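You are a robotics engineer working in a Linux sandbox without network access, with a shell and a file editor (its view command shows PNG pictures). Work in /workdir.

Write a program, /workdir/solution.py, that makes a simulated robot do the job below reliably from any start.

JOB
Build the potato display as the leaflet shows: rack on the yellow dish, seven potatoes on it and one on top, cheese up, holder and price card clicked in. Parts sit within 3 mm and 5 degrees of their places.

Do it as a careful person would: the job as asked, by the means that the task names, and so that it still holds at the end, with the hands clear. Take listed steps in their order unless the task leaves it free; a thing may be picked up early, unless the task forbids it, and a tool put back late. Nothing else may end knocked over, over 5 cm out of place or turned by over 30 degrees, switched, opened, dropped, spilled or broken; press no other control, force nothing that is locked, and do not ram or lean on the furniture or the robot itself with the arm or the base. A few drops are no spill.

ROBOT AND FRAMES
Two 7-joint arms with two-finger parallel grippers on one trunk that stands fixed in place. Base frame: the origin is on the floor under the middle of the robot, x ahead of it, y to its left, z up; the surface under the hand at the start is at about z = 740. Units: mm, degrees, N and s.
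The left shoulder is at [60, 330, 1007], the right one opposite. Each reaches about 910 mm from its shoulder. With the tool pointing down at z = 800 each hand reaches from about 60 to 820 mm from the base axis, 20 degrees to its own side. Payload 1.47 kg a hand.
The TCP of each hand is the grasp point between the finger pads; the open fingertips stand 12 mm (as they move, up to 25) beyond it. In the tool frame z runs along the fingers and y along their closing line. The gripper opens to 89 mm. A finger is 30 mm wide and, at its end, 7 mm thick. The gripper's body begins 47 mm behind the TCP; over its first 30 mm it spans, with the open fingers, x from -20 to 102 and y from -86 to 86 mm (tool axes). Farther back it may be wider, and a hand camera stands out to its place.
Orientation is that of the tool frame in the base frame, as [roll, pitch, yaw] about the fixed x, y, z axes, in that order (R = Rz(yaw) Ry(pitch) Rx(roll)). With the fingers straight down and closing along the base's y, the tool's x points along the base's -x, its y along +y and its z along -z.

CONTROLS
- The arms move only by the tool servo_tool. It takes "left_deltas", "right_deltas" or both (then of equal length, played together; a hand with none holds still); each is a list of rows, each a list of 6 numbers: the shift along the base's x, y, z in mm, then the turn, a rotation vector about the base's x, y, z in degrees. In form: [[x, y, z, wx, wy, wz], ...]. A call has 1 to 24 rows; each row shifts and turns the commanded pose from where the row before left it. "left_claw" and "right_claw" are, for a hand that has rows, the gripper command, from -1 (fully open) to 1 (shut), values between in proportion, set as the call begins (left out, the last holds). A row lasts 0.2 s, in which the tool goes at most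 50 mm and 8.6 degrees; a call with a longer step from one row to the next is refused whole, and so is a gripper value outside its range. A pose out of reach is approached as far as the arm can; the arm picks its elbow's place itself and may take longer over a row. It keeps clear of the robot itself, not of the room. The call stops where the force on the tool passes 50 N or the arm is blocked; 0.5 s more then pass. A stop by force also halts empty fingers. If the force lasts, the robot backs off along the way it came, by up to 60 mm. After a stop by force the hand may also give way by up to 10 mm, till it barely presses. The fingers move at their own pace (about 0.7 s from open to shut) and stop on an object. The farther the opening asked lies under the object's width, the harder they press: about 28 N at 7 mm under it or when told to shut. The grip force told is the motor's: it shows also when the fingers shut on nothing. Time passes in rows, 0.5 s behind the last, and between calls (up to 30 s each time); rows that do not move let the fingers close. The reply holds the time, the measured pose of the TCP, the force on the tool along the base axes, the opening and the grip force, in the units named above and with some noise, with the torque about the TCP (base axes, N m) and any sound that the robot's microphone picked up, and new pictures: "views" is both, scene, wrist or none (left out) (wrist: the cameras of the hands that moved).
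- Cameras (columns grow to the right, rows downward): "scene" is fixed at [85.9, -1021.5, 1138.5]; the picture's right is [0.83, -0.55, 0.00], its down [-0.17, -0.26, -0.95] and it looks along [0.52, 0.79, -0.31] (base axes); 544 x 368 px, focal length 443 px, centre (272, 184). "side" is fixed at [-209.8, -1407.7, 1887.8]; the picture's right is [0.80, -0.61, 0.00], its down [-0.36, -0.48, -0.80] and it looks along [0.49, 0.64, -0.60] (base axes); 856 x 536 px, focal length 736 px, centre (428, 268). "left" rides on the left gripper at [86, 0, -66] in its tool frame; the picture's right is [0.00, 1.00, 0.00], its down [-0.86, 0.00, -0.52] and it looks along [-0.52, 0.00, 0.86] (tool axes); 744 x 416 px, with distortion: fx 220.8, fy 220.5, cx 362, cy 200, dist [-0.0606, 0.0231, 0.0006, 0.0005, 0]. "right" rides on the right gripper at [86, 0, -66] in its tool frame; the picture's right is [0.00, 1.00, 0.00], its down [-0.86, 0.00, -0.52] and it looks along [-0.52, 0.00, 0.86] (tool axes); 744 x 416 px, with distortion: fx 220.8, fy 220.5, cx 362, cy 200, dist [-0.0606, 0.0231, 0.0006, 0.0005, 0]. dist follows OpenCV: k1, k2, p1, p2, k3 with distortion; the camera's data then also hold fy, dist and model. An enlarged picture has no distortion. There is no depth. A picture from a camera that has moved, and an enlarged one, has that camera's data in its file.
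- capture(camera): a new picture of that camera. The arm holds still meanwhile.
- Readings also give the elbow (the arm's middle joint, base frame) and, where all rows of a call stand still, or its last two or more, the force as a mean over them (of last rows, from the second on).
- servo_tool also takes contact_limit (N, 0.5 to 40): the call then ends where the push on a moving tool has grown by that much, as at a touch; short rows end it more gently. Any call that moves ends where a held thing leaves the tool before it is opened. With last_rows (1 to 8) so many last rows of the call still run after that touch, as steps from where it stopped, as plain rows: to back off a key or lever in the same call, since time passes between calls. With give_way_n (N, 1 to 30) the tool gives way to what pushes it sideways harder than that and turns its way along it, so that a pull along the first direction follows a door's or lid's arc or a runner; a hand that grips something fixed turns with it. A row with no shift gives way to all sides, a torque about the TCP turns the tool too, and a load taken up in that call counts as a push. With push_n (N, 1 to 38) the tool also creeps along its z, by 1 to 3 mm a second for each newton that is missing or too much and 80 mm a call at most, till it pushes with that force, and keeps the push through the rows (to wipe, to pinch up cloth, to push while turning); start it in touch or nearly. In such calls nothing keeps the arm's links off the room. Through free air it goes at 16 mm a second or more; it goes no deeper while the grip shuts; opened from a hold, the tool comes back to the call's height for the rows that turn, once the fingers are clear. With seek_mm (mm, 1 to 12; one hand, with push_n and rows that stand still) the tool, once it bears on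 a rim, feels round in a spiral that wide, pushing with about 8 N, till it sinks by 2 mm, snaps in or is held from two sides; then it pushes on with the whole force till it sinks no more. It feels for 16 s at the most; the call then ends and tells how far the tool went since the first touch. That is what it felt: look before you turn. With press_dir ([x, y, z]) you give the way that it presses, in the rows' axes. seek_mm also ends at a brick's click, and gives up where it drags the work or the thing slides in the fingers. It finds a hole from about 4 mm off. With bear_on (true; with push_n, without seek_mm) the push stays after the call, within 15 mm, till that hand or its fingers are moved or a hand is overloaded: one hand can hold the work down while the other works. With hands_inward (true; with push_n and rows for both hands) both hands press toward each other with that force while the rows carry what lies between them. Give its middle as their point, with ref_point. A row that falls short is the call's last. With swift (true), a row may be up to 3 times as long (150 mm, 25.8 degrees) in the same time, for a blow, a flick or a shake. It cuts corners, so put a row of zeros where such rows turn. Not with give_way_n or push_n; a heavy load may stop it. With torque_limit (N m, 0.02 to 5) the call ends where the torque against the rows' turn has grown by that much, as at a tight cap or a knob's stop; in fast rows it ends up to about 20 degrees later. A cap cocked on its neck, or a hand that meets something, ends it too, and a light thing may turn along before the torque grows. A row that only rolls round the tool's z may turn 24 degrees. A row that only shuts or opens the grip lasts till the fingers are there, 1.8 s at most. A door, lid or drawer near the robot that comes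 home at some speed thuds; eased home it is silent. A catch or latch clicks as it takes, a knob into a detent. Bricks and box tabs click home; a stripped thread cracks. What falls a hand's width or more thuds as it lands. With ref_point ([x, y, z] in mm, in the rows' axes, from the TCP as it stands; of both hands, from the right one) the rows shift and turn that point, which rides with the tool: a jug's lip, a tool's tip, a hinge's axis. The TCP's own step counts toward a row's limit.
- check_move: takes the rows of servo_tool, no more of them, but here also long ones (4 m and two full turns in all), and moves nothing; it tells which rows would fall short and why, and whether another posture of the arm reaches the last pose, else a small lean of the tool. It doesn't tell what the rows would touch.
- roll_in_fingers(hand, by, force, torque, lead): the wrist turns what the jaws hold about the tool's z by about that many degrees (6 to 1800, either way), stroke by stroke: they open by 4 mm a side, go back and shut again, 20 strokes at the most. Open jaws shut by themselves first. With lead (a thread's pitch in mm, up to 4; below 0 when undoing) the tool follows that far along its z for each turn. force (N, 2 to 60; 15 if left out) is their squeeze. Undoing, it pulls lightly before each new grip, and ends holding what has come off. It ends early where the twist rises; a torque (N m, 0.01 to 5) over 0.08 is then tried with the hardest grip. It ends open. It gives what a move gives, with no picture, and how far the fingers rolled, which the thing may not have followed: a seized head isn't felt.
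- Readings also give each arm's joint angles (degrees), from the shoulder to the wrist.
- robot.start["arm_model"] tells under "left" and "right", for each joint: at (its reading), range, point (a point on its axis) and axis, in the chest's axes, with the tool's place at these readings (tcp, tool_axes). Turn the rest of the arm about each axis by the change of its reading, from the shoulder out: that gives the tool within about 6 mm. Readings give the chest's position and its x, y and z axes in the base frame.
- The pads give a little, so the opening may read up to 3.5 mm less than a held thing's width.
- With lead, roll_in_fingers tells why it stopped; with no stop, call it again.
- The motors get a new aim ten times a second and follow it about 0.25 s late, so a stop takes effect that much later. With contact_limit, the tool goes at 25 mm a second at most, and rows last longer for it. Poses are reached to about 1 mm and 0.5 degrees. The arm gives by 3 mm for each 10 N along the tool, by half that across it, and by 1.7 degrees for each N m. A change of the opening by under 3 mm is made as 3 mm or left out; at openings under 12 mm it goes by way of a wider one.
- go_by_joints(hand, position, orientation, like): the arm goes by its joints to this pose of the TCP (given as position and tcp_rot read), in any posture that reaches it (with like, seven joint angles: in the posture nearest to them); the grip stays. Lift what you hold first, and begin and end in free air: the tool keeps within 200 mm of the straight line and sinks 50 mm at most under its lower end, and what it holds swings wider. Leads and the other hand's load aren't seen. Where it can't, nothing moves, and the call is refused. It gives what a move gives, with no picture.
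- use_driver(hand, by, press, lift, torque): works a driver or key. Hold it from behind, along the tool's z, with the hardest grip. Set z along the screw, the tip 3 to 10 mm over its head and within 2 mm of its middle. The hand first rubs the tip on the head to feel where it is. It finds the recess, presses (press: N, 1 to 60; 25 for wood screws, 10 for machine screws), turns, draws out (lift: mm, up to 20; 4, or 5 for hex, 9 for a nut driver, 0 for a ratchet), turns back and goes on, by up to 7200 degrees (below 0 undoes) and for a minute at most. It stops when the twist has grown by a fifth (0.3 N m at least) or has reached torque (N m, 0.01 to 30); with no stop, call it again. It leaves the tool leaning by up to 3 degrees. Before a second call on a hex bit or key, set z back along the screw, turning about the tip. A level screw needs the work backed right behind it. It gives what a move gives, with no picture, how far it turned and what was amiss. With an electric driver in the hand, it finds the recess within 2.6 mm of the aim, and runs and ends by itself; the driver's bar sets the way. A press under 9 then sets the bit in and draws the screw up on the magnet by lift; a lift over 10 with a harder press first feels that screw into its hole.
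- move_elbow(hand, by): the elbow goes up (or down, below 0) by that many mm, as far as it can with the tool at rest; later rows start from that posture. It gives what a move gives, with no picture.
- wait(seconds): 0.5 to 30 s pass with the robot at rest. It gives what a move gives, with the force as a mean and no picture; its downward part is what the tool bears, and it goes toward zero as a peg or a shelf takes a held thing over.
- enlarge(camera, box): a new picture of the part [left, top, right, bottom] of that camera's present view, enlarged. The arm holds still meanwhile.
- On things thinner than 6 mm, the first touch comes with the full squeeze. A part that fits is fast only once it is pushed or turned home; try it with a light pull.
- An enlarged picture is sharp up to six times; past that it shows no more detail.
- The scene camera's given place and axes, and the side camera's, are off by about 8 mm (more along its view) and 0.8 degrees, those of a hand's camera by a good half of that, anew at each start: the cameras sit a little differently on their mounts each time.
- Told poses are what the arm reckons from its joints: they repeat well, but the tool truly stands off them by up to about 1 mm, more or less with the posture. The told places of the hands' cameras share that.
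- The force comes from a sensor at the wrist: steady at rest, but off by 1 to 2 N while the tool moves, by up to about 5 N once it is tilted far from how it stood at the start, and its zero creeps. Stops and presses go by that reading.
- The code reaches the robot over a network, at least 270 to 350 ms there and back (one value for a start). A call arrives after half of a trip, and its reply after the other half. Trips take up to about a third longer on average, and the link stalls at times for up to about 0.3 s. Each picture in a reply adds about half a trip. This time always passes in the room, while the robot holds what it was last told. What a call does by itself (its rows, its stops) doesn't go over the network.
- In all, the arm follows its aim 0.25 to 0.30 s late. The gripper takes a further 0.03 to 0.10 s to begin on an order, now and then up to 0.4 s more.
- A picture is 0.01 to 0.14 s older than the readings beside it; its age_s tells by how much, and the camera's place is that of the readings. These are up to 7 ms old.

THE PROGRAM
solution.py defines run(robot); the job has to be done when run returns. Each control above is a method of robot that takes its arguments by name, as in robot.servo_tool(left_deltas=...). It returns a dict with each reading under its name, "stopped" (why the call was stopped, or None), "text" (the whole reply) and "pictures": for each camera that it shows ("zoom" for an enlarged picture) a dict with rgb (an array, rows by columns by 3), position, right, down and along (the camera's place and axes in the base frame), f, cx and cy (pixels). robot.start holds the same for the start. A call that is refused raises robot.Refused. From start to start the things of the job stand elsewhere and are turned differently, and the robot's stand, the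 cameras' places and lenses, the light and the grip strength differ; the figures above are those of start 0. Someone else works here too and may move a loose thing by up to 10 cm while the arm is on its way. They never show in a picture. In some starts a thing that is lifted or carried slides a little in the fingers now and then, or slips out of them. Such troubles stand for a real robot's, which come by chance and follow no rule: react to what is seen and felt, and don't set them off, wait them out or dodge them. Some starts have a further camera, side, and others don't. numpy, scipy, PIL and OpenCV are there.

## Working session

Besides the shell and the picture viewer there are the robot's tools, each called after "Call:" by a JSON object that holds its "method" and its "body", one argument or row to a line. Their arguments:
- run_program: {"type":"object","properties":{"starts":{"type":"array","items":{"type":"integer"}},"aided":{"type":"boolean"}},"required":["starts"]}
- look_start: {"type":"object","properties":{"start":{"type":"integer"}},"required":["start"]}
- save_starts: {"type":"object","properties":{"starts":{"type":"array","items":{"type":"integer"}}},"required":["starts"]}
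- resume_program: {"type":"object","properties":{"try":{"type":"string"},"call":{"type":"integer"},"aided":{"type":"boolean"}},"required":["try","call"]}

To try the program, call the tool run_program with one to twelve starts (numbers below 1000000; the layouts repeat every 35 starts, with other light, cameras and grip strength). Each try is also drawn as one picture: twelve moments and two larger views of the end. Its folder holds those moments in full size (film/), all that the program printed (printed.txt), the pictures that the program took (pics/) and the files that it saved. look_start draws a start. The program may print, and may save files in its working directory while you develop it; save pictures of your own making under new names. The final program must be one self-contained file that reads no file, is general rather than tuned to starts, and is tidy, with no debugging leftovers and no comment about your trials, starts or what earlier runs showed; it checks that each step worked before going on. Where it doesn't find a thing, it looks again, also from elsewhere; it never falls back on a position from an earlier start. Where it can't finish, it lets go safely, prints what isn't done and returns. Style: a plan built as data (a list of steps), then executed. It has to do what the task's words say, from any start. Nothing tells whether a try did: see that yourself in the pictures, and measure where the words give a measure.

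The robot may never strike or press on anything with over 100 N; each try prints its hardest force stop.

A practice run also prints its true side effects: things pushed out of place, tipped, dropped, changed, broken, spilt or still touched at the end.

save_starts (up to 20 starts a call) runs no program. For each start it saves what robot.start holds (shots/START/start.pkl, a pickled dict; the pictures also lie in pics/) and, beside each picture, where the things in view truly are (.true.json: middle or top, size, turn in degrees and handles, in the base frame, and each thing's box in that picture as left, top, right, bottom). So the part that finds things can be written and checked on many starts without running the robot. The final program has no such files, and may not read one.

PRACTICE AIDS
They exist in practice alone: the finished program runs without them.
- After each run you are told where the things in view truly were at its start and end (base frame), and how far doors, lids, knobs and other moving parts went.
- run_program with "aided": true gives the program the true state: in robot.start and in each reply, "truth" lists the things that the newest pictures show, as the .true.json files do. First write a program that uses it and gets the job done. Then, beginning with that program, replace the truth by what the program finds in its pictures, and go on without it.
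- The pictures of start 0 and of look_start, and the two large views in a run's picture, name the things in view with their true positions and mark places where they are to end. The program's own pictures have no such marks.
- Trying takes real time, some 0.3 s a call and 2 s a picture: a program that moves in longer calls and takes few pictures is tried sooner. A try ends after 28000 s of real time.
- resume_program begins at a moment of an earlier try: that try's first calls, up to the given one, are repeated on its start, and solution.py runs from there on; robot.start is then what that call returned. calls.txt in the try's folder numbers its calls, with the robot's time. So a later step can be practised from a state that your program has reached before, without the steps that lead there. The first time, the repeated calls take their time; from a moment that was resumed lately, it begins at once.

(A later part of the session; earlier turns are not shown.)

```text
up right 35.0 [560.8, -626.3, 934.4] F [-0.6, 0.2, -2.3] w 1.9 24.7 [4, 29, -43, 91, 21, 68, -22] []
rack over ([627.0, -177.0, 843.0], -91.0, 1) ([627.0, -176.0, 776.0], -91.0, 0) ([627.0, -176.0, 776.0], -91.0, 0)
down right 44.8 [624.5, -293.9, 840.6] F [0.4, 0.0, -0.2] w 1.9 25.0 [30, 30, -31, 103, 19, 52, -8] ["stopped in row 6 (right hand): the force on the tool changed by as much as was asked; the commanded pose now lies on the row's line, as far along as the tool got"]
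rack on ([627.0, -174.0, 820.0], -91.0, 0)
potato in hand ([694.0, -222.0, 855.0], -91.0, 0) [ 695. -223.  851.] 52.4
potato placed ([695.0, -222.0, 835.0], -91.0, 0)
potato in hand ([696.0, -128.0, 856.0], -91.0, 0) [ 697. -128.  851.] 52.4
potato placed ([696.0, -128.0, 835.0], -91.0, 0)
potato in hand ([626.0, -250.0, 855.0], -91.0, 0) [ 626. -250.  851.] 52.4
potato placed ([626.0, -250.0, 835.0], -91.0, 0)

start 4: the program ran to its end; ended at 117 s after 70 calls; force stops 0; side effects: none; picture: runs/009_start4/film.png
truly, at the start (base frame, mm): square yellow dish middle [589.0, -199.0, 776.0], turned -87.0 degrees; potato rack middle [463.0, -528.0, 765.0], turned -51.0 degrees; cheese potato middle [509.0, 53.0, 764.0], turned -171.0 degrees; cheese potato middle [500.0, 139.0, 764.0], turned -178.0 degrees; cheese potato middle [488.0, 221.0, 764.0], turned 7.0 degrees; cheese potato middle [606.0, 64.0, 764.0], turned -174.0 degrees; cheese potato middle [595.0, 146.0, 764.0], turned 2.0 degrees; cheese potato middle [587.0, 235.0, 764.0], turned -169.0 degrees; cheese potato middle [702.0, 71.0, 764.0], turned 10.0 degrees; cheese potato middle [694.0, 160.0, 764.0], turned -176.0 degrees; card holder middle [832.0, -350.0, 811.0], turned -89.0 degrees; cheese potato price card middle [836.0, -465.0, 781.0], turned -89.0 degrees; dark baking tray middle [596.0, 148.0, 746.0], turned -84.0 degrees; uncapped kale pouch middle [557.0, 400.0, 806.0], turned -87.0 degrees
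truly, at the end (base frame, mm): square yellow dish middle [589.0, -199.0, 776.0], turned -87.0 degrees; potato rack middle [589.0, -197.0, 820.0], turned -87.0 degrees; cheese potato middle [659.0, -241.0, 835.0], turned -87.0 degrees; cheese potato middle [656.0, -146.0, 835.0], turned -87.0 degrees; cheese potato middle [488.0, 221.0, 764.0], turned 7.0 degrees; cheese potato middle [592.0, -270.0, 835.0], turned -86.0 degrees; cheese potato middle [595.0, 146.0, 764.0], turned 2.0 degrees; cheese potato middle [587.0, 235.0, 764.0], turned -169.0 degrees; cheese potato middle [702.0, 71.0, 764.0], turned 10.0 degrees; cheese potato middle [694.0, 160.0, 764.0], turned -176.0 degrees; card holder middle [832.0, -350.0, 811.0], turned -89.0 degrees; cheese potato price card middle [836.0, -465.0, 781.0], turned -89.0 degrees; slotted block middle [834.0, -407.0, 754.0], turned -89.0 degrees; uncapped kale pouch middle [557.0, 400.0, 806.0], turned -87.0 degrees; uncapped carrot pouch middle [557.0, 520.0, 806.0], turned -93.0 degrees; uncapped kale pouch middle [627.0, 400.0, 806.0], turned -92.0 degrees
truly, parts that move: pizza box inner wall turns from 90 (shut) to 0 (open) degrees: 0 at the start, 0 to 0 on the way, 0 at the end; pizza box wall top turns from 90 (shut) to 0 (open) degrees: -0 at the start, -0 to -0 on the way, -0 at the end; pizza box right front ear turns from 90 (shut) to 0 (open) degrees: -0 at the start, -0 to -0 on the way, -0 at the end; pizza box front wall turns from 90 (shut) to 0 (open) degrees: -0 at the start, -0 to -0 on the way, -0 at the end; pizza box left front ear turns from 90 (shut) to 0 (open) degrees: -0 at the start, -0 to -0 on the way, -0 at the end
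leaflet None block None
rack gripped ([463.0, -528.0, 765.0], -51.0, 0) ([462.0, -527.0, 765.0], -51.0, 0)
rack up ([462.0, -527.0, 913.0], -51.0, 1)
up right 36.7 [536.2, -618.6, 937.3] F [-0.1, -0.1, -1.6] w 1.9 24.5 [100, -30, -120, 98, -28, 68, -51] []
rack over ([589.0, -198.0, 844.0], -87.0, 1) ([589.0, -199.0, 776.0], -87.0, 0) ([589.0, -199.0, 776.0], -87.0, 0)
down right 48.1 [596.0, -315.0, 841.8] F [0.7, 0.1, 0.1] w 1.9 24.2 [135, -32, -128, 110, -31, 53, 20] ["stopped in row 6 (right hand): the force on the tool changed by as much as was asked; the commanded pose now lies on the row's line, as far along as the tool got"]
rack on ([589.0, -197.0, 820.0], -87.0, 0)
potato in hand ([659.0, -241.0, 854.0], -87.0, 1) [ 660. -241.  851.] 52.5
potato placed ([659.0, -241.0, 835.0], -87.0, 0)
potato in hand ([655.0, -145.0, 855.0], -87.0, 0) [ 655. -146.  851.] 52.5
potato placed ([656.0, -146.0, 835.0], -87.0, 0)
potato in hand ([592.0, -271.0, 854.0], -87.0, 0) [ 593. -273.  851.] 52.5
potato placed ([592.0, -270.0, 835.0], -86.0, 0)

start 5: the program ran to its end; ended at 126 s after 71 calls; force stops 0; side effects: none; picture: runs/009_start5/film.png
truly, at the start (base frame, mm): square yellow dish middle [607.0, -158.0, 776.0], turned -85.0 degrees; potato rack middle [537.0, -483.0, 765.0], turned 26.0 degrees; cheese potato middle [449.0, 87.0, 764.0], turned 177.0 degrees; cheese potato middle [457.0, 173.0, 764.0], turned 170.0 degrees; cheese potato middle [463.0, 255.0, 764.0], turned -5.0 degrees; cheese potato middle [546.0, 77.0, 764.0], turned 174.0 degrees; cheese potato middle [552.0, 160.0, 764.0], turned -10.0 degrees; cheese potato middle [563.0, 249.0, 764.0], turned 179.0 degrees; cheese potato middle [641.0, 65.0, 764.0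], turned -2.0 degrees; cheese potato middle [652.0, 153.0, 764.0], turned 172.0 degrees; card holder middle [802.0, -420.0, 811.0], turned -65.0 degrees; cheese potato price card middle [850.0, -524.0, 781.0], turned -65.0 degrees; dark baking tray middle [553.0, 162.0, 746.0], turned -96.0 degrees; uncapped kale pouch middle [557.0, 400.0, 806.0], turned -87.0 degrees; uncapped kale pouch middle [627.0, 400.0, 806.0], turned -92.0 degrees; uncapped kale pouch middle [697.0, 400.0, 806.0], turned -89.0 degrees
truly, at the end (base frame, mm): square yellow dish middle [607.0, -158.0, 776.0], turned -85.0 degrees; potato rack middle [606.0, -157.0, 820.0], turned -85.0 degrees; cheese potato middle [678.0, -198.0, 835.0], turned -80.0 degrees; cheese potato middle [473.0, 162.0, 764.0], turned 178.0 degrees; cheese potato middle [463.0, 255.0, 764.0], turned -5.0 degrees; cheese potato middle [668.0, -104.0, 835.0], turned -88.0 degrees; cheese potato middle [552.0, 160.0, 764.0], turned -10.0 degrees; cheese potato middle [563.0, 249.0, 764.0], turned 179.0 degrees; cheese potato middle [641.0, 65.0, 764.0], turned -2.0 degrees; cheese potato middle [652.0, 153.0, 764.0], turned 172.0 degrees; card holder middle [802.0, -420.0, 811.0], turned -65.0 degrees; cheese potato price card middle [850.0, -524.0, 781.0], turned -65.0 degrees; slotted block middle [827.0, -472.0, 754.0], turned -65.0 degrees; uncapped kale pouch middle [557.0, 400.0, 806.0], turned -87.0 degrees; uncapped carrot pouch middle [557.0, 520.0, 806.0], turned -93.0 degrees; uncapped kale pouch middle [627.0, 400.0, 806.0], turned -92.0 degrees
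truly, parts that move: pizza box inner wall turns from 90 (shut) to 0 (open) degrees: 0 at the start, 0 to 0 on the way, 0 at the end; pizza box wall top turns from 90 (shut) to 0 (open) degrees: -0 at the start, -0 to -0 on the way, -0 at the end; pizza box left front ear turns from 90 (shut) to 0 (open) degrees: -0 at the start, -0 to -0 on the way, -0 at the end
leaflet None block None
rack gripped ([537.0, -483.0, 765.0], 26.0, 0) ([539.0, -483.0, 765.0], 26.0, 0)
rack up ([538.0, -484.0, 913.0], 26.0, 1)
up right 37.0 [642.9, -431.0, 935.8] F [0.1, -0.2, -2.3] w 1.9 24.6 [7, 26, -21, 89, 10, 66, 48] []
rack over ([606.0, -157.0, 843.0], -85.0, 1) ([607.0, -158.0, 776.0], -85.0, 0) ([607.0, -158.0, 776.0], -85.0, 0)
down right 48.4 [618.9, -274.1, 841.8] F [-0.4, 0.0, 0.0] w 1.9 24.7 [37, 31, -36, 104, 23, 53, 166] ["stopped in row 6 (right hand): the force on the tool changed by as much as was asked; the commanded pose now lies on the row's line, as far along as the tool got"]
rack on ([606.0, -157.0, 820.0], -85.0, 0)
potato in hand ([679.0, -201.0, 854.0], -81.0, 7) [ 679. -198.  851.] 52.5
potato placed ([678.0, -198.0, 835.0], -80.0, 0)
potato in hand ([669.0, -105.0, 854.0], -88.0, 3) [ 671. -104.  851.] 52.5
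potato placed ([668.0, -104.0, 835.0], -88.0, 0)
STOP right 113.7 [456.8, 172.5, 869.0] F [0.2, -0.1, -0.1] w 40.0 0.1 [60, 40, -11, 78, 8, 64, 57] ['stopped in row 5 (right hand): the held thing left the tool; the commanded pose is now the measured one']
potato in hand ([678.0, -198.0, 835.0], -80.0, 0) [ 613. -233.  851.] 40.0
potato placed ([678.0, -198.0, 835.0], -80.0, 0)

start 6: the program ran to its end; ended at 101 s after 57 calls; force stops 0; side effects: none; picture: runs/009_start6/film.png
truly, at the start (base frame, mm): square yellow dish middle [555.0, -167.0, 776.0], turned 70.0 degrees; potato rack middle [568.0, -481.0, 765.0], turned -91.0 degrees; cheese potato middle [526.0, 79.0, 764.0], turned -175.0 degrees; cheese potato middle [523.0, 165.0, 764.0], turned 178.0 degrees; cheese potato middle [517.0, 248.0, 764.0], turned 3.0 degrees; cheese potato middle [624.0, 83.0, 764.0], turned -178.0 degrees; cheese potato middle [619.0, 166.0, 764.0], turned -2.0 degrees; cheese potato middle [617.0, 255.0, 764.0], turned -173.0 degrees; cheese potato middle [720.0, 84.0, 764.0], turned 6.0 degrees; cheese potato middle [719.0, 173.0, 764.0], turned -180.0 degrees; card holder middle [861.0, -382.0, 811.0], turned -85.0 degrees; cheese potato price card middle [872.0, -497.0, 781.0], turned -85.0 degrees; uncapped kale pouch middle [607.0, 400.0, 806.0], turned -87.0 degrees; dark baking tray middle [620.0, 167.0, 746.0], turned -88.0 degrees; uncapped kale pouch middle [677.0, 400.0, 806.0], turned -92.0 degrees; uncapped carrot pouch middle [607.0, 520.0, 806.0], turned -93.0 degrees
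truly, at the end (base frame, mm): square yellow dish middle [552.0, -173.0, 776.0], turned 70.0 degrees; potato rack middle [570.0, -487.0, 765.0], turned -91.0 degrees; cheese potato middle [602.0, -536.0, 781.0], turned -106.0 degrees; cheese potato middle [599.0, -431.0, 781.0], turned -120.0 degrees; cheese potato middle [517.0, 248.0, 764.0], turned 3.0 degrees; cheese potato middle [624.0, 83.0, 764.0], turned -178.0 degrees; cheese potato middle [619.0, 166.0, 764.0], turned -2.0 degrees; cheese potato middle [617.0, 255.0, 764.0], turned -173.0 degrees; cheese potato middle [720.0, 84.0, 764.0], turned 6.0 degrees; cheese potato middle [719.0, 173.0, 764.0], turned -180.0 degrees; card holder middle [861.0, -382.0, 811.0], turned -85.0 degrees; cheese potato price card middle [872.0, -497.0, 781.0], turned -85.0 degrees; slotted block middle [867.0, -439.0, 754.0], turned -85.0 degrees; pizza box inner wall middle [522.0, -771.0, 741.0], turned to 0.0 degrees (shut 90.0, open 0.0); uncapped kale pouch middle [607.0, 400.0, 806.0], turned -87.0 degrees; pizza box wall top middle [522.0, -798.0, 741.0], turned to -0.0 degrees (shut 90.0, open 0.0)
truly, parts that move: pizza box inner wall turns from 90 (shut) to 0 (open) degrees: 0 at the start, 0 to 0 on the way, 0 at the end; pizza box wall top turns from 90 (shut) to 0 (open) degrees: -0 at the start, -0 to -0 on the way, -0 at the end; pizza box front wall turns from 90 (shut) to 0 (open) degrees: -0 at the start, -0 to -0 on the way, -0 at the end; pizza box left front ear turns from 90 (shut) to 0 (open) degrees: -0 at the start, -0 to -0 on the way, -0 at the end
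leaflet None block None
rack gripped ([568.0, -481.0, 765.0], -91.0, 0) ([569.0, -481.0, 765.0], -91.0, 0)
STOP right 33.8 [566.0, -598.3, 879.8] F [-0.1, -0.2, 0.2] w 0.0 22.8 [-14, 25, -17, 99, 8, 57, -32] ['stopped in row 6 (right hand): the held thing left the tool; the commanded pose is now the measured one']
rack up ([570.0, -487.0, 765.0], -91.0, 0)
up right 33.8 [566.0, -598.3, 879.8] F [-0.1, -0.2, 0.2] w 0.0 22.8 [-14, 25, -17, 99, 8, 57, -32] ['stopped in row 6 (right hand): the held thing left the tool; the commanded pose is now the measured one']
rack over ([570.0, -487.0, 765.0], -91.0, 0) ([555.0, -167.0, 776.0], 70.0, 0) ([555.0, -167.0, 776.0], 70.0, 0)
down right 44.4 [515.3, -277.6, 835.3] F [-0.4, -0.2, -0.1] w 0.0 22.6 [10, 9, -3, 130, 1, 41, 26] []
rack on ([570.0, -487.0, 765.0], -91.0, 0)
potato in hand ([637.0, -539.0, 854.0], -91.0, 0) [ 638. -536.  851.] 52.5
potato placed ([602.0, -536.0, 781.0], -106.0, 73)
potato in hand ([639.0, -442.0, 854.0], -94.0, 3) [ 640. -441.  851.] 52.5
potato placed ([599.0, -431.0, 781.0], -120.0, 73)

start 7: the program ran to its end; ended at 97 s after 57 calls; force stops 0; side effects: none; picture: runs/009_start7/film.png
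truly, at the start (base frame, mm): square yellow dish middle [626.0, -149.0, 776.0], turned -88.0 degrees; potato rack middle [486.0, -444.0, 765.0], turned -175.0 degrees; cheese potato middle [518.0, 94.0, 764.0], turned -176.0 degrees; cheese potato middle [517.0, 180.0, 764.0], turned 177.0 degrees; cheese potato middle [513.0, 263.0, 764.0], turned 2.0 degrees; cheese potato middle [616.0, 97.0, 764.0], turned -179.0 degrees; cheese potato middle [612.0, 179.0, 764.0], turned -3.0 degrees; cheese potato middle [612.0, 269.0, 764.0], turned -174.0 degrees; cheese potato middle [712.0, 95.0, 764.0], turned 5.0 degrees; cheese potato middle [712.0, 185.0, 764.0], turned 179.0 degrees; card holder middle [901.0, -319.0, 811.0], turned -123.0 degrees; cheese potato price card middle [840.0, -416.0, 781.0], turned -123.0 degrees; uncapped kale pouch middle [557.0, 450.0, 806.0], turned -87.0 degrees; dark baking tray middle [613.0, 181.0, 746.0], turned -89.0 degrees; uncapped kale pouch middle [627.0, 450.0, 806.0], turned -92.0 degrees; uncapped kale pouch middle [697.0, 450.0, 806.0], turned -89.0 degrees
truly, at the end (base frame, mm): square yellow dish middle [626.0, -149.0, 776.0], turned -88.0 degrees; potato rack middle [626.0, -149.0, 820.0], turned -88.0 degrees; cheese potato middle [696.0, -194.0, 835.0], turned -88.0 degrees; cheese potato middle [693.0, -99.0, 835.0], turned -88.0 degrees; cheese potato middle [513.0, 263.0, 764.0], turned 2.0 degrees; cheese potato middle [616.0, 97.0, 764.0], turned -179.0 degrees; cheese potato middle [612.0, 179.0, 764.0], turned -3.0 degrees; cheese potato middle [612.0, 269.0, 764.0], turned -174.0 degrees; cheese potato middle [712.0, 95.0, 764.0], turned 5.0 degrees; cheese potato middle [712.0, 185.0, 764.0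], turned 179.0 degrees; card holder middle [901.0, -319.0, 811.0], turned -123.0 degrees; cheese potato price card middle [840.0, -416.0, 781.0], turned -123.0 degrees; leaflet middle [898.0, 79.0, 873.0], turned -90.0 degrees; dark baking tray middle [613.0, 181.0, 746.0], turned -89.0 degrees; slotted block middle [871.0, -368.0, 754.0], turned -123.0 degrees; uncapped kale pouch middle [557.0, 450.0, 806.0], turned -87.0 degrees
truly, parts that move: pizza box inner wall turns from 90 (shut) to 0 (open) degrees: 0 at the start, 0 to 0 on the way, 0 at the end; pizza box wall top turns from 90 (shut) to 0 (open) degrees: -0 at the start, -0 to -0 on the way, -0 at the end; pizza box front wall turns from 90 (shut) to 0 (open) degrees: -0 at the start, -0 to -0 on the way, -0 at the end; pizza box right front ear turns from 90 (shut) to 0 (open) degrees: -0 at the start, -0 to -0 on the way, -0 at the end
leaflet None block None
rack gripped ([486.0, -444.0, 765.0], -175.0, 0) ([486.0, -443.0, 765.0], -175.0, 0)
rack up ([485.0, -443.0, 913.0], -175.0, 1)
up right 36.7 [368.5, -454.6, 936.6] F [-0.1, 0.0, -1.6] w 2.0 25.0 [-34, -25, 11, 146, 5, 60, 58] []
rack over ([625.0, -149.0, 844.0], -88.0, 1) ([626.0, -149.0, 776.0], -88.0, 0) ([626.0, -149.0, 776.0], -88.0, 0)
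down right 47.7 [630.5, -266.7, 841.8] F [0.4, -0.3, -0.4] w 2.0 24.7 [-13, 30, 22, 101, -13, 52, 13] ["stopped in row 6 (right hand): the force on the tool changed by as much as was asked; the commanded pose now lies on the row's line, as far along as the tool got"]
rack on ([626.0, -149.0, 820.0], -88.0, 0)
potato in hand ([696.0, -194.0, 855.0], -88.0, 0) [ 697. -194.  851.] 52.5
potato placed ([696.0, -194.0, 835.0], -88.0, 0)
potato in hand ([693.0, -99.0, 855.0], -88.0, 0) [693. -99. 851.] 52.5
potato placed ([693.0, -99.0, 835.0], -88.0, 0)

start 8: the program ran to its end; ended at 140 s after 83 calls; force stops 0; side effects: none; picture: runs/009_start8/film.png
truly, at the start (base frame, mm): square yellow dish middle [598.0, -212.0, 776.0], turned -90.0 degrees; potato rack middle [537.0, -542.0, 765.0], turned -104.0 degrees; cheese potato middle [443.0, 9.0, 764.0], turned -171.0 degrees; cheese potato middle [434.0, 94.0, 764.0], turned -178.0 degrees; cheese potato middle [422.0, 176.0, 764.0], turned 7.0 degrees; cheese potato middle [541.0, 20.0, 764.0], turned -174.0 degrees; cheese potato middle [529.0, 102.0, 764.0], turned 2.0 degrees; cheese potato middle [521.0, 191.0, 764.0], turned -169.0 degrees; cheese potato middle [636.0, 27.0, 764.0], turned 10.0 degrees; cheese potato middle [628.0, 116.0, 764.0], turned -176.0 degrees; card holder middle [792.0, -497.0, 811.0], turned -98.0 degrees; cheese potato price card middle [776.0, -611.0, 781.0], turned -98.0 degrees; dark baking tray middle [530.0, 103.0, 746.0], turned -84.0 degrees; uncapped kale pouch middle [557.0, 350.0, 806.0], turned -87.0 degrees; uncapped kale pouch middle [627.0, 350.0, 806.0], turned -92.0 degrees; uncapped carrot pouch middle [557.0, 470.0, 806.0], turned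 -93.0 degrees
truly, at the end (base frame, mm): square yellow dish middle [598.0, -212.0, 776.0], turned -90.0 degrees; potato rack middle [597.0, -212.0, 820.0], turned -90.0 degrees; cheese potato middle [666.0, -258.0, 835.0], turned -90.0 degrees; cheese potato middle [666.0, -164.0, 835.0], turned -89.0 degrees; cheese potato middle [597.0, -212.0, 835.0], turned -90.0 degrees; cheese potato middle [598.0, -288.0, 835.0], turned -90.0 degrees; cheese potato middle [529.0, 102.0, 764.0], turned 2.0 degrees; cheese potato middle [521.0, 191.0, 764.0], turned -169.0 degrees; cheese potato middle [636.0, 27.0, 764.0], turned 10.0 degrees; cheese potato middle [628.0, 116.0, 764.0], turned -176.0 degrees; card holder middle [792.0, -497.0, 811.0], turned -98.0 degrees; cheese potato price card middle [776.0, -611.0, 781.0], turned -98.0 degrees; leaflet middle [871.0, -66.0, 873.0], turned -86.0 degrees; dark baking tray middle [530.0, 103.0, 746.0], turned -84.0 degrees; uncapped kale pouch middle [557.0, 350.0, 806.0], turned -87.0 degrees; uncapped carrot pouch middle [557.0, 470.0, 806.0], turned -93.0 degrees
truly, parts that move: pizza box inner wall turns from 90 (shut) to 0 (open) degrees: 0 at the start, 0 to 0 on the way, 0 at the end; pizza box wall top turns from 90 (shut) to 0 (open) degrees: -0 at the start, -0 to -0 on the way, -0 at the end; pizza box front wall turns from 90 (shut) to 0 (open) degrees: -0 at the start, -0 to -0 on the way, -0 at the end; pizza box left front ear turns from 90 (shut) to 0 (open) degrees: -0 at the start, -0 to -0 on the way, -0 at the end
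leaflet None block None
rack gripped ([537.0, -542.0, 765.0], -104.0, 0) ([537.0, -542.0, 765.0], -104.0, 0)
rack up ([536.0, -543.0, 914.0], -104.0, 1)
up right 34.7 [507.6, -656.8, 936.2] F [-0.7, -0.4, -1.7] w 2.0 21.8 [12, 28, -58, 99, 26, 67, -39] []
ERR 2.5 right 42.2 [597.0, -331.2, 866.7] F [0.3, 0.5, -1.7] w 2.0 21.5 [44, 28, -49, 109, 25, 55, -17] []
rack over ([597.0, -212.0, 844.0], -90.0, 1) ([598.0, -212.0, 776.0], -90.0, 0) ([598.0, -212.0, 776.0], -90.0, 0)
down right 45.3 [597.7, -329.7, 841.0] F [-0.3, -0.5, -0.5] w 2.0 21.2 [42, 30, -47, 110, 28, 52, -19] ["stopped in row 6 (right hand): the force on the tool changed by as much as was asked; the commanded pose now lies on the row's line, as far along as the tool got"]
rack on ([597.0, -212.0, 820.0], -90.0, 0)
potato in hand ([665.0, -258.0, 855.0], -90.0, 0) [ 666. -259.  851.] 52.4
potato placed ([666.0, -258.0, 835.0], -90.0, 0)
potato in hand ([666.0, -164.0, 854.0], -89.0, 0) [ 666. -165.  851.] 52.4
potato placed ([666.0, -164.0, 835.0], -89.0, 0)
potato in hand ([597.0, -288.0, 854.0], -90.0, 0) [ 597. -288.  851.] 52.4
potato placed ([598.0, -288.0, 835.0], -90.0, 0)
potato in hand ([597.0, -212.0, 854.0], -90.0, 1) [ 597. -212.  851.] 52.4
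potato placed ([597.0, -212.0, 835.0], -90.0, 0)

start 9: the program ran to its end; ended at 73 s after 44 calls; force stops 0; side effects: none; picture: runs/009_start9/film.png
truly, at the start (base frame, mm): square yellow dish middle [635.0, -116.0, 776.0], turned -91.0 degrees; potato rack middle [498.0, -452.0, 765.0], turned -87.0 degrees; cheese potato middle [522.0, 113.0, 764.0], turned -173.0 degrees; cheese potato middle [516.0, 198.0, 764.0], turned -180.0 degrees; cheese potato middle [508.0, 281.0, 764.0], turned 5.0 degrees; cheese potato middle [620.0, 120.0, 764.0], turned -176.0 degrees; cheese potato middle [612.0, 202.0, 764.0], turned 0.0 degrees; cheese potato middle [608.0, 291.0, 764.0], turned -171.0 degrees; cheese potato middle [716.0, 123.0, 764.0], turned 8.0 degrees; cheese potato middle [712.0, 212.0, 764.0], turned -178.0 degrees; card holder middle [745.0, -421.0, 811.0], turned -68.0 degrees; cheese potato price card middle [789.0, -527.0, 781.0], turned -68.0 degrees; uncapped kale pouch middle [557.0, 450.0, 806.0], turned -87.0 degrees; dark baking tray middle [613.0, 204.0, 746.0], turned -86.0 degrees; uncapped kale pouch middle [627.0, 450.0, 806.0], turned -92.0 degrees; uncapped kale pouch middle [697.0, 450.0, 806.0], turned -89.0 degrees
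truly, at the end (base frame, mm): square yellow dish middle [635.0, -116.0, 776.0], turned -91.0 degrees; potato rack middle [636.0, -116.0, 820.0], turned -91.0 degrees; cheese potato middle [705.0, -164.0, 835.0], turned -91.0 degrees; cheese potato middle [516.0, 198.0, 764.0], turned -180.0 degrees; cheese potato middle [508.0, 281.0, 764.0], turned 5.0 degrees; cheese potato middle [620.0, 120.0, 764.0], turned -176.0 degrees; cheese potato middle [612.0, 202.0, 764.0], turned 0.0 degrees; cheese potato middle [608.0, 291.0, 764.0], turned -171.0 degrees; cheese potato middle [716.0, 123.0, 764.0], turned 8.0 degrees; cheese potato middle [712.0, 212.0, 764.0], turned -178.0 degrees; card holder middle [745.0, -421.0, 811.0], turned -68.0 degrees; cheese potato price card middle [789.0, -527.0, 781.0], turned -68.0 degrees; slotted block middle [768.0, -474.0, 754.0], turned -68.0 degrees; uncapped kale pouch middle [557.0, 450.0, 806.0], turned -87.0 degrees; leaflet middle [898.0, 185.0, 873.0], turned -91.0 degrees; dark baking tray middle [613.0, 204.0, 746.0], turned -86.0 degrees
truly, parts that move: pizza box inner wall turns from 90 (shut) to 0 (open) degrees: 0 at the start, 0 to 0 on the way, 0 at the end; pizza box wall top turns from 90 (shut) to 0 (open) degrees: -0 at the start, -0 to -0 on the way, -0 at the end; pizza box front wall turns from 90 (shut) to 0 (open) degrees: -0 at the start, -0 to -0 on the way, -0 at the end; pizza box left front ear turns from 90 (shut) to 0 (open) degrees: -0 at the start, -0 to -0 on the way, -0 at the end
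leaflet None block None
rack gripped ([498.0, -452.0, 765.0], -87.0, 0) ([499.0, -453.0, 765.0], -87.0, 0)
rack up ([499.0, -453.0, 913.0], -87.0, 1)
up right 36.1 [504.6, -569.8, 935.9] F [0.1, 0.3, -1.2] w 2.2 19.5 [0, 9, -29, 112, 5, 59, -35] []
rack over ([636.0, -117.0, 843.0], -91.0, 1) ([635.0, -116.0, 776.0], -91.0, 0) ([635.0, -116.0, 776.0], -91.0, 0)
down right 46.5 [633.7, -233.4, 840.9] F [-0.3, 0.0, 1.2] w 2.2 19.4 [22, 30, -15, 99, 10, 52, 4] ["stopped in row 6 (right hand): the force on the tool changed by as much as was asked; the commanded pose now lies on the row's line, as far along as the tool got"]
rack on ([636.0, -116.0, 820.0], -91.0, 0)
potato in hand ([704.0, -164.0, 855.0], -91.0, 0) [ 704. -165.  851.] 52.6
potato placed ([705.0, -164.0, 835.0], -91.0, 0)

start 10: the program ran to its end; ended at 134 s after 72 calls; force stops 0; side effects: none; picture: runs/009_start10/film.png
truly, at the start (base frame, mm): square yellow dish middle [636.0, -175.0, 776.0], turned -92.0 degrees; potato rack middle [581.0, -522.0, 765.0], turned 87.0 degrees; cheese potato middle [468.0, 82.0, 764.0], turned 177.0 degrees; cheese potato middle [478.0, 167.0, 764.0], turned 170.0 degrees; cheese potato middle [485.0, 250.0, 764.0], turned -5.0 degrees; cheese potato middle [565.0, 71.0, 764.0], turned 174.0 degrees; cheese potato middle [572.0, 153.0, 764.0], turned -10.0 degrees; cheese potato middle [584.0, 242.0, 764.0], turned 179.0 degrees; cheese potato middle [661.0, 57.0, 764.0], turned -2.0 degrees; cheese potato middle [672.0, 146.0, 764.0], turned 172.0 degrees; card holder middle [850.0, -399.0, 811.0], turned -109.0 degrees; cheese potato price card middle [814.0, -509.0, 781.0], turned -109.0 degrees; dark baking tray middle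 [574.0, 155.0, 746.0], turned -96.0 degrees; uncapped kale pouch middle [557.0, 400.0, 806.0], turned -87.0 degrees; uncapped kale pouch middle [627.0, 400.0, 806.0], turned -92.0 degrees; uncapped kale pouch middle [697.0, 400.0, 806.0], turned -89.0 degrees
truly, at the end (base frame, mm): square yellow dish middle [636.0, -175.0, 776.0], turned -92.0 degrees; potato rack middle [641.0, -175.0, 820.0], turned -92.0 degrees; cheese potato middle [708.0, -225.0, 835.0], turned -93.0 degrees; cheese potato middle [638.0, -253.0, 835.0], turned -93.0 degrees; cheese potato middle [485.0, 250.0, 764.0], turned -5.0 degrees; cheese potato middle [713.0, -132.0, 835.0], turned -93.0 degrees; cheese potato middle [572.0, 153.0, 764.0], turned -10.0 degrees; cheese potato middle [584.0, 242.0, 764.0], turned 179.0 degrees; cheese potato middle [661.0, 57.0, 764.0], turned -2.0 degrees; cheese potato middle [672.0, 146.0, 764.0], turned 172.0 degrees; card holder middle [850.0, -399.0, 811.0], turned -109.0 degrees; cheese potato price card middle [814.0, -509.0, 781.0], turned -109.0 degrees; slotted block middle [832.0, -454.0, 754.0], turned -109.0 degrees; uncapped kale pouch middle [557.0, 400.0, 806.0], turned -87.0 degrees; uncapped carrot pouch middle [557.0, 520.0, 806.0], turned -93.0 degrees; uncapped kale pouch middle [627.0, 400.0, 806.0], turned -92.0 degrees
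truly, parts that move: pizza box inner wall turns from 90 (shut) to 0 (open) degrees: 0 at the start, 0 to 0 on the way, 0 at the end; pizza box wall top turns from 90 (shut) to 0 (open) degrees: -0 at the start, -0 to -0 on the way, -0 at the end; pizza box front wall turns from 90 (shut) to 0 (open) degrees: -0 at the start, -0 to -0 on the way, -0 at the end
leaflet None block None
rack gripped ([581.0, -522.0, 765.0], 87.0, 0) ([581.0, -522.0, 765.0], 87.0, 0)
rack up ([580.0, -522.0, 913.0], 87.0, 1)
up right 40.1 [587.9, -404.4, 935.7] F [-0.2, -0.1, -1.8] w 2.0 18.2 [12, 14, -22, 105, 6, 62, 170] []
ERR 2.6 right 51.8 [704.7, -354.0, 935.8] F [0.0, 0.0, -1.3] w 2.0 18.9 [-16, 39, 22, 69, -14, 74, -113] []
rack over ([640.0, -176.0, 844.0], -92.0, 1) ([636.0, -175.0, 776.0], -92.0, 0) ([636.0, -175.0, 776.0], -92.0, 0)
down right 61.8 [634.6, -292.5, 840.3] F [0.2, -0.3, -0.9] w 2.0 18.5 [1, 28, 3, 101, -2, 51, 7] ["stopped in row 6 (right hand): the force on the tool changed by as much as was asked; the commanded pose now lies on the row's line, as far along as the tool got"]
rack on ([641.0, -175.0, 820.0], -92.0, 0)
potato in hand ([708.0, -225.0, 854.0], -93.0, 0) [ 708. -225.  851.] 52.4
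potato placed ([708.0, -225.0, 835.0], -93.0, 0)
potato in hand ([712.0, -132.0, 854.0], -93.0, 0) [ 712. -130.  851.] 52.4
potato placed ([713.0, -132.0, 835.0], -93.0, 0)
potato in hand ([638.0, -252.0, 855.0], -93.0, 1) [ 638. -251.  851.] 52.4
potato placed ([638.0, -253.0, 835.0], -93.0, 0)

start 11: the program ran to its end; ended at 71 s after 44 calls; force stops 0; side effects: none; picture: runs/009_start11/film.png
truly, at the start (base frame, mm): square yellow dish middle [579.0, -114.0, 776.0], turned -85.0 degrees; potato rack middle [507.0, -452.0, 765.0], turned -56.0 degrees; cheese potato middle [507.0, 120.0, 764.0], turned -176.0 degrees; cheese potato middle [506.0, 206.0, 764.0], turned 177.0 degrees; cheese potato middle [503.0, 288.0, 764.0], turned 2.0 degrees; cheese potato middle [605.0, 121.0, 764.0], turned -179.0 degrees; cheese potato middle [602.0, 203.0, 764.0], turned -3.0 degrees; cheese potato middle [603.0, 293.0, 764.0], turned -174.0 degrees; cheese potato middle [701.0, 118.0, 764.0], turned 5.0 degrees; cheese potato middle [702.0, 208.0, 764.0], turned 179.0 degrees; card holder middle [823.0, -383.0, 811.0], turned -63.0 degrees; cheese potato price card middle [876.0, -485.0, 781.0], turned -63.0 degrees; dark baking tray middle [603.0, 205.0, 746.0], turned -89.0 degrees
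truly, at the end (base frame, mm): square yellow dish middle [579.0, -114.0, 776.0], turned -85.0 degrees; potato rack middle [579.0, -115.0, 820.0], turned -85.0 degrees; cheese potato middle [651.0, -155.0, 835.0], turned -85.0 degrees; cheese potato middle [506.0, 206.0, 764.0], turned 177.0 degrees; cheese potato middle [503.0, 288.0, 764.0], turned 2.0 degrees; cheese potato middle [605.0, 121.0, 764.0], turned -179.0 degrees; cheese potato middle [602.0, 203.0, 764.0], turned -3.0 degrees; cheese potato middle [603.0, 293.0, 764.0], turned -174.0 degrees; cheese potato middle [701.0, 118.0, 764.0], turned 5.0 degrees; cheese potato middle [702.0, 208.0, 764.0], turned 179.0 degrees; card holder middle [823.0, -383.0, 811.0], turned -63.0 degrees; cheese potato price card middle [876.0, -485.0, 781.0], turned -63.0 degrees; leaflet middle [870.0, 68.0, 873.0], turned -90.0 degrees; slotted block middle [850.0, -433.0, 754.0], turned -63.0 degrees; uncapped kale pouch middle [557.0, 450.0, 806.0], turned -87.0 degrees; dark baking tray middle [603.0, 205.0, 746.0], turned -89.0 degrees
truly, parts that move: pizza box inner wall turns from 90 (shut) to 0 (open) degrees: 0 at the start, 0 to 0 on the way, 0 at the end; pizza box wall top turns from 90 (shut) to 0 (open) degrees: -0 at the start, -0 to -0 on the way, -0 at the end; pizza box front wall turns from 90 (shut) to 0 (open) degrees: -0 at the start, -0 to -0 on the way, -0 at the end; pizza box left front ear turns from 90 (shut) to 0 (open) degrees: -0 at the start, -0 to -0 on the way, -0 at the end
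leaflet None block None
ERR 2.6 right 27.2 [572.2, -551.5, 939.4] F [0.2, -0.1, -0.1] w 29.7 0.1 [3, 21, -31, 98, 12, 65, -65] []
rack gripped ([507.0, -452.0, 765.0], -56.0, 0) ([507.0, -453.0, 765.0], -56.0, 0)
rack up ([507.0, -453.0, 913.0], -56.0, 1)
up right 35.9 [571.6, -551.2, 936.6] F [0.1, 0.0, -2.0] w 2.0 24.6 [3, 20, -31, 99, 11, 64, -65] []
ERR 3.1 right 38.2 [578.7, -450.0, 936.1] F [-0.1, -0.3, -1.5] w 2.0 24.3 [13, 15, -28, 105, 8, 62, -43] []
ERR 2.7 right 39.8 [584.1, -341.3, 936.6] F [0.0, 0.0, -1.4] w 2.0 24.6 [22, 13, -25, 107, 6, 61, -20] []
ERR 2.7 right 41.5 [589.0, -233.2, 936.3] F [0.1, -0.3, -1.4] w 2.0 24.7 [32, 16, -24, 104, 7, 62, 1] []
rack over ([579.0, -116.0, 844.0], -85.0, 1) ([579.0, -114.0, 776.0], -85.0, 0) ([579.0, -114.0, 776.0], -85.0, 0)
down right 45.6 [589.1, -232.5, 841.3] F [0.0, 0.2, -0.5] w 2.0 24.4 [30, 23, -21, 111, 11, 48, -2] ["stopped in row 6 (right hand): the force on the tool changed by as much as was asked; the commanded pose now lies on the row's line, as far along as the tool got"]
rack on ([579.0, -115.0, 820.0], -85.0, 0)
potato in hand ([651.0, -156.0, 854.0], -85.0, 0) [ 652. -156.  851.] 52.4
potato placed ([651.0, -155.0, 835.0], -85.0, 0)

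start 12: the program ran to its end; ended at 117 s after 70 calls; force stops 0; side effects: none; picture: runs/009_start12/film.png
truly, at the start (base frame, mm): square yellow dish middle [469.0, -177.0, 776.0], turned 8.0 degrees; potato rack middle [445.0, -517.0, 765.0], turned -108.0 degrees; cheese potato middle [520.0, 58.0, 764.0], turned -176.0 degrees; cheese potato middle [518.0, 144.0, 764.0], turned 177.0 degrees; cheese potato middle [514.0, 226.0, 764.0], turned 2.0 degrees; cheese potato middle [618.0, 60.0, 764.0], turned -179.0 degrees; cheese potato middle [614.0, 142.0, 764.0], turned -3.0 degrees; cheese potato middle [614.0, 232.0, 764.0], turned -174.0 degrees; cheese potato middle [714.0, 58.0, 764.0], turned 5.0 degrees; cheese potato middle [714.0, 148.0, 764.0], turned 179.0 degrees; card holder middle [751.0, -326.0, 811.0], turned -78.0 degrees; cheese potato price card middle [776.0, -438.0, 781.0], turned -78.0 degrees; dark baking tray middle [615.0, 144.0, 746.0], turned -89.0 degrees; uncapped kale pouch middle [557.0, 400.0, 806.0], turned -87.0 degrees; uncapped kale pouch middle [627.0, 400.0, 806.0], turned -92.0 degrees; uncapped kale pouch middle [697.0, 400.0, 806.0], turned -89.0 degrees
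truly, at the end (base frame, mm): square yellow dish middle [469.0, -177.0, 776.0], turned 8.0 degrees; potato rack middle [469.0, -177.0, 820.0], turned -82.0 degrees; cheese potato middle [544.0, -215.0, 835.0], turned -82.0 degrees; cheese potato middle [531.0, -120.0, 835.0], turned -82.0 degrees; cheese potato middle [514.0, 226.0, 764.0], turned 2.0 degrees; cheese potato middle [522.0, 71.0, 764.0], turned -174.0 degrees; cheese potato middle [614.0, 142.0, 764.0], turned -3.0 degrees; cheese potato middle [614.0, 232.0, 764.0], turned -174.0 degrees; cheese potato middle [714.0, 58.0, 764.0], turned 5.0 degrees; cheese potato middle [714.0, 148.0, 764.0], turned 179.0 degrees; card holder middle [751.0, -326.0, 811.0], turned -78.0 degrees; cheese potato price card middle [776.0, -438.0, 781.0], turned -78.0 degrees; slotted block middle [764.0, -382.0, 754.0], turned -78.0 degrees; uncapped kale pouch middle [557.0, 400.0, 806.0], turned -87.0 degrees; uncapped carrot pouch middle [557.0, 520.0, 806.0], turned -93.0 degrees; uncapped kale pouch middle [627.0, 400.0, 806.0], turned -92.0 degrees
truly, parts that move: pizza box inner wall turns from 90 (shut) to 0 (open) degrees: 0 at the start, 0 to 0 on the way, 0 at the end; pizza box wall top turns from 90 (shut) to 0 (open) degrees: -0 at the start, -0 to -0 on the way, -0 at the end; pizza box right front ear turns from 90 (shut) to 0 (open) degrees: -0 at the start, -0 to -0 on the way, -0 at the end; pizza box front wall turns from 90 (shut) to 0 (open) degrees: -0 at the start, -0 to -0 on the way, -0 at the end
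leaflet None block None
rack gripped ([445.0, -517.0, 765.0], -108.0, 0) ([444.0, -517.0, 765.0], -108.0, 0)
rack up ([445.0, -518.0, 913.0], -108.0, 1)
up right 34.1 [407.4, -628.9, 937.2] F [0.0, 0.0, -1.7] w 1.9 22.0 [19, -1, -60, 123, -1, 58, -22] []
ERR 2.5 right 36.5 [431.7, -521.3, 937.0] F [-0.3, 0.1, -1.4] w 1.9 22.2 [26, -12, -51, 130, -11, 58, -9] []
rack over ([468.0, -178.0, 844.0], -82.0, 1) ([469.0, -177.0, 776.0], 8.0, 0) ([469.0, -177.0, 776.0], 8.0, 0)
down right 44.1 [484.1, -293.4, 841.6] F [-0.3, -0.3, -0.6] w 1.9 21.4 [37, 3, -32, 136, 3, 41, -6] ["stopped in row 6 (right hand): the force on the tool changed by as much as was asked; the commanded pose now lies on the row's line, as far along as the tool got"]
rack on ([469.0, -177.0, 820.0], -82.0, 0)
potato in hand ([543.0, -215.0, 854.0], -82.0, 1) [ 544. -214.  851.] 52.3
potato placed ([544.0, -215.0, 835.0], -82.0, 0)
potato in hand ([530.0, -120.0, 854.0], -82.0, 0) [ 531. -120.  851.] 52.3
potato placed ([531.0, -120.0, 835.0], -82.0, 0)
potato in hand ([544.0, -215.0, 835.0], -82.0, 0) [ 480. -252.  851.] 40.3
potato placed ([544.0, -215.0, 835.0], -82.0, 0)
```

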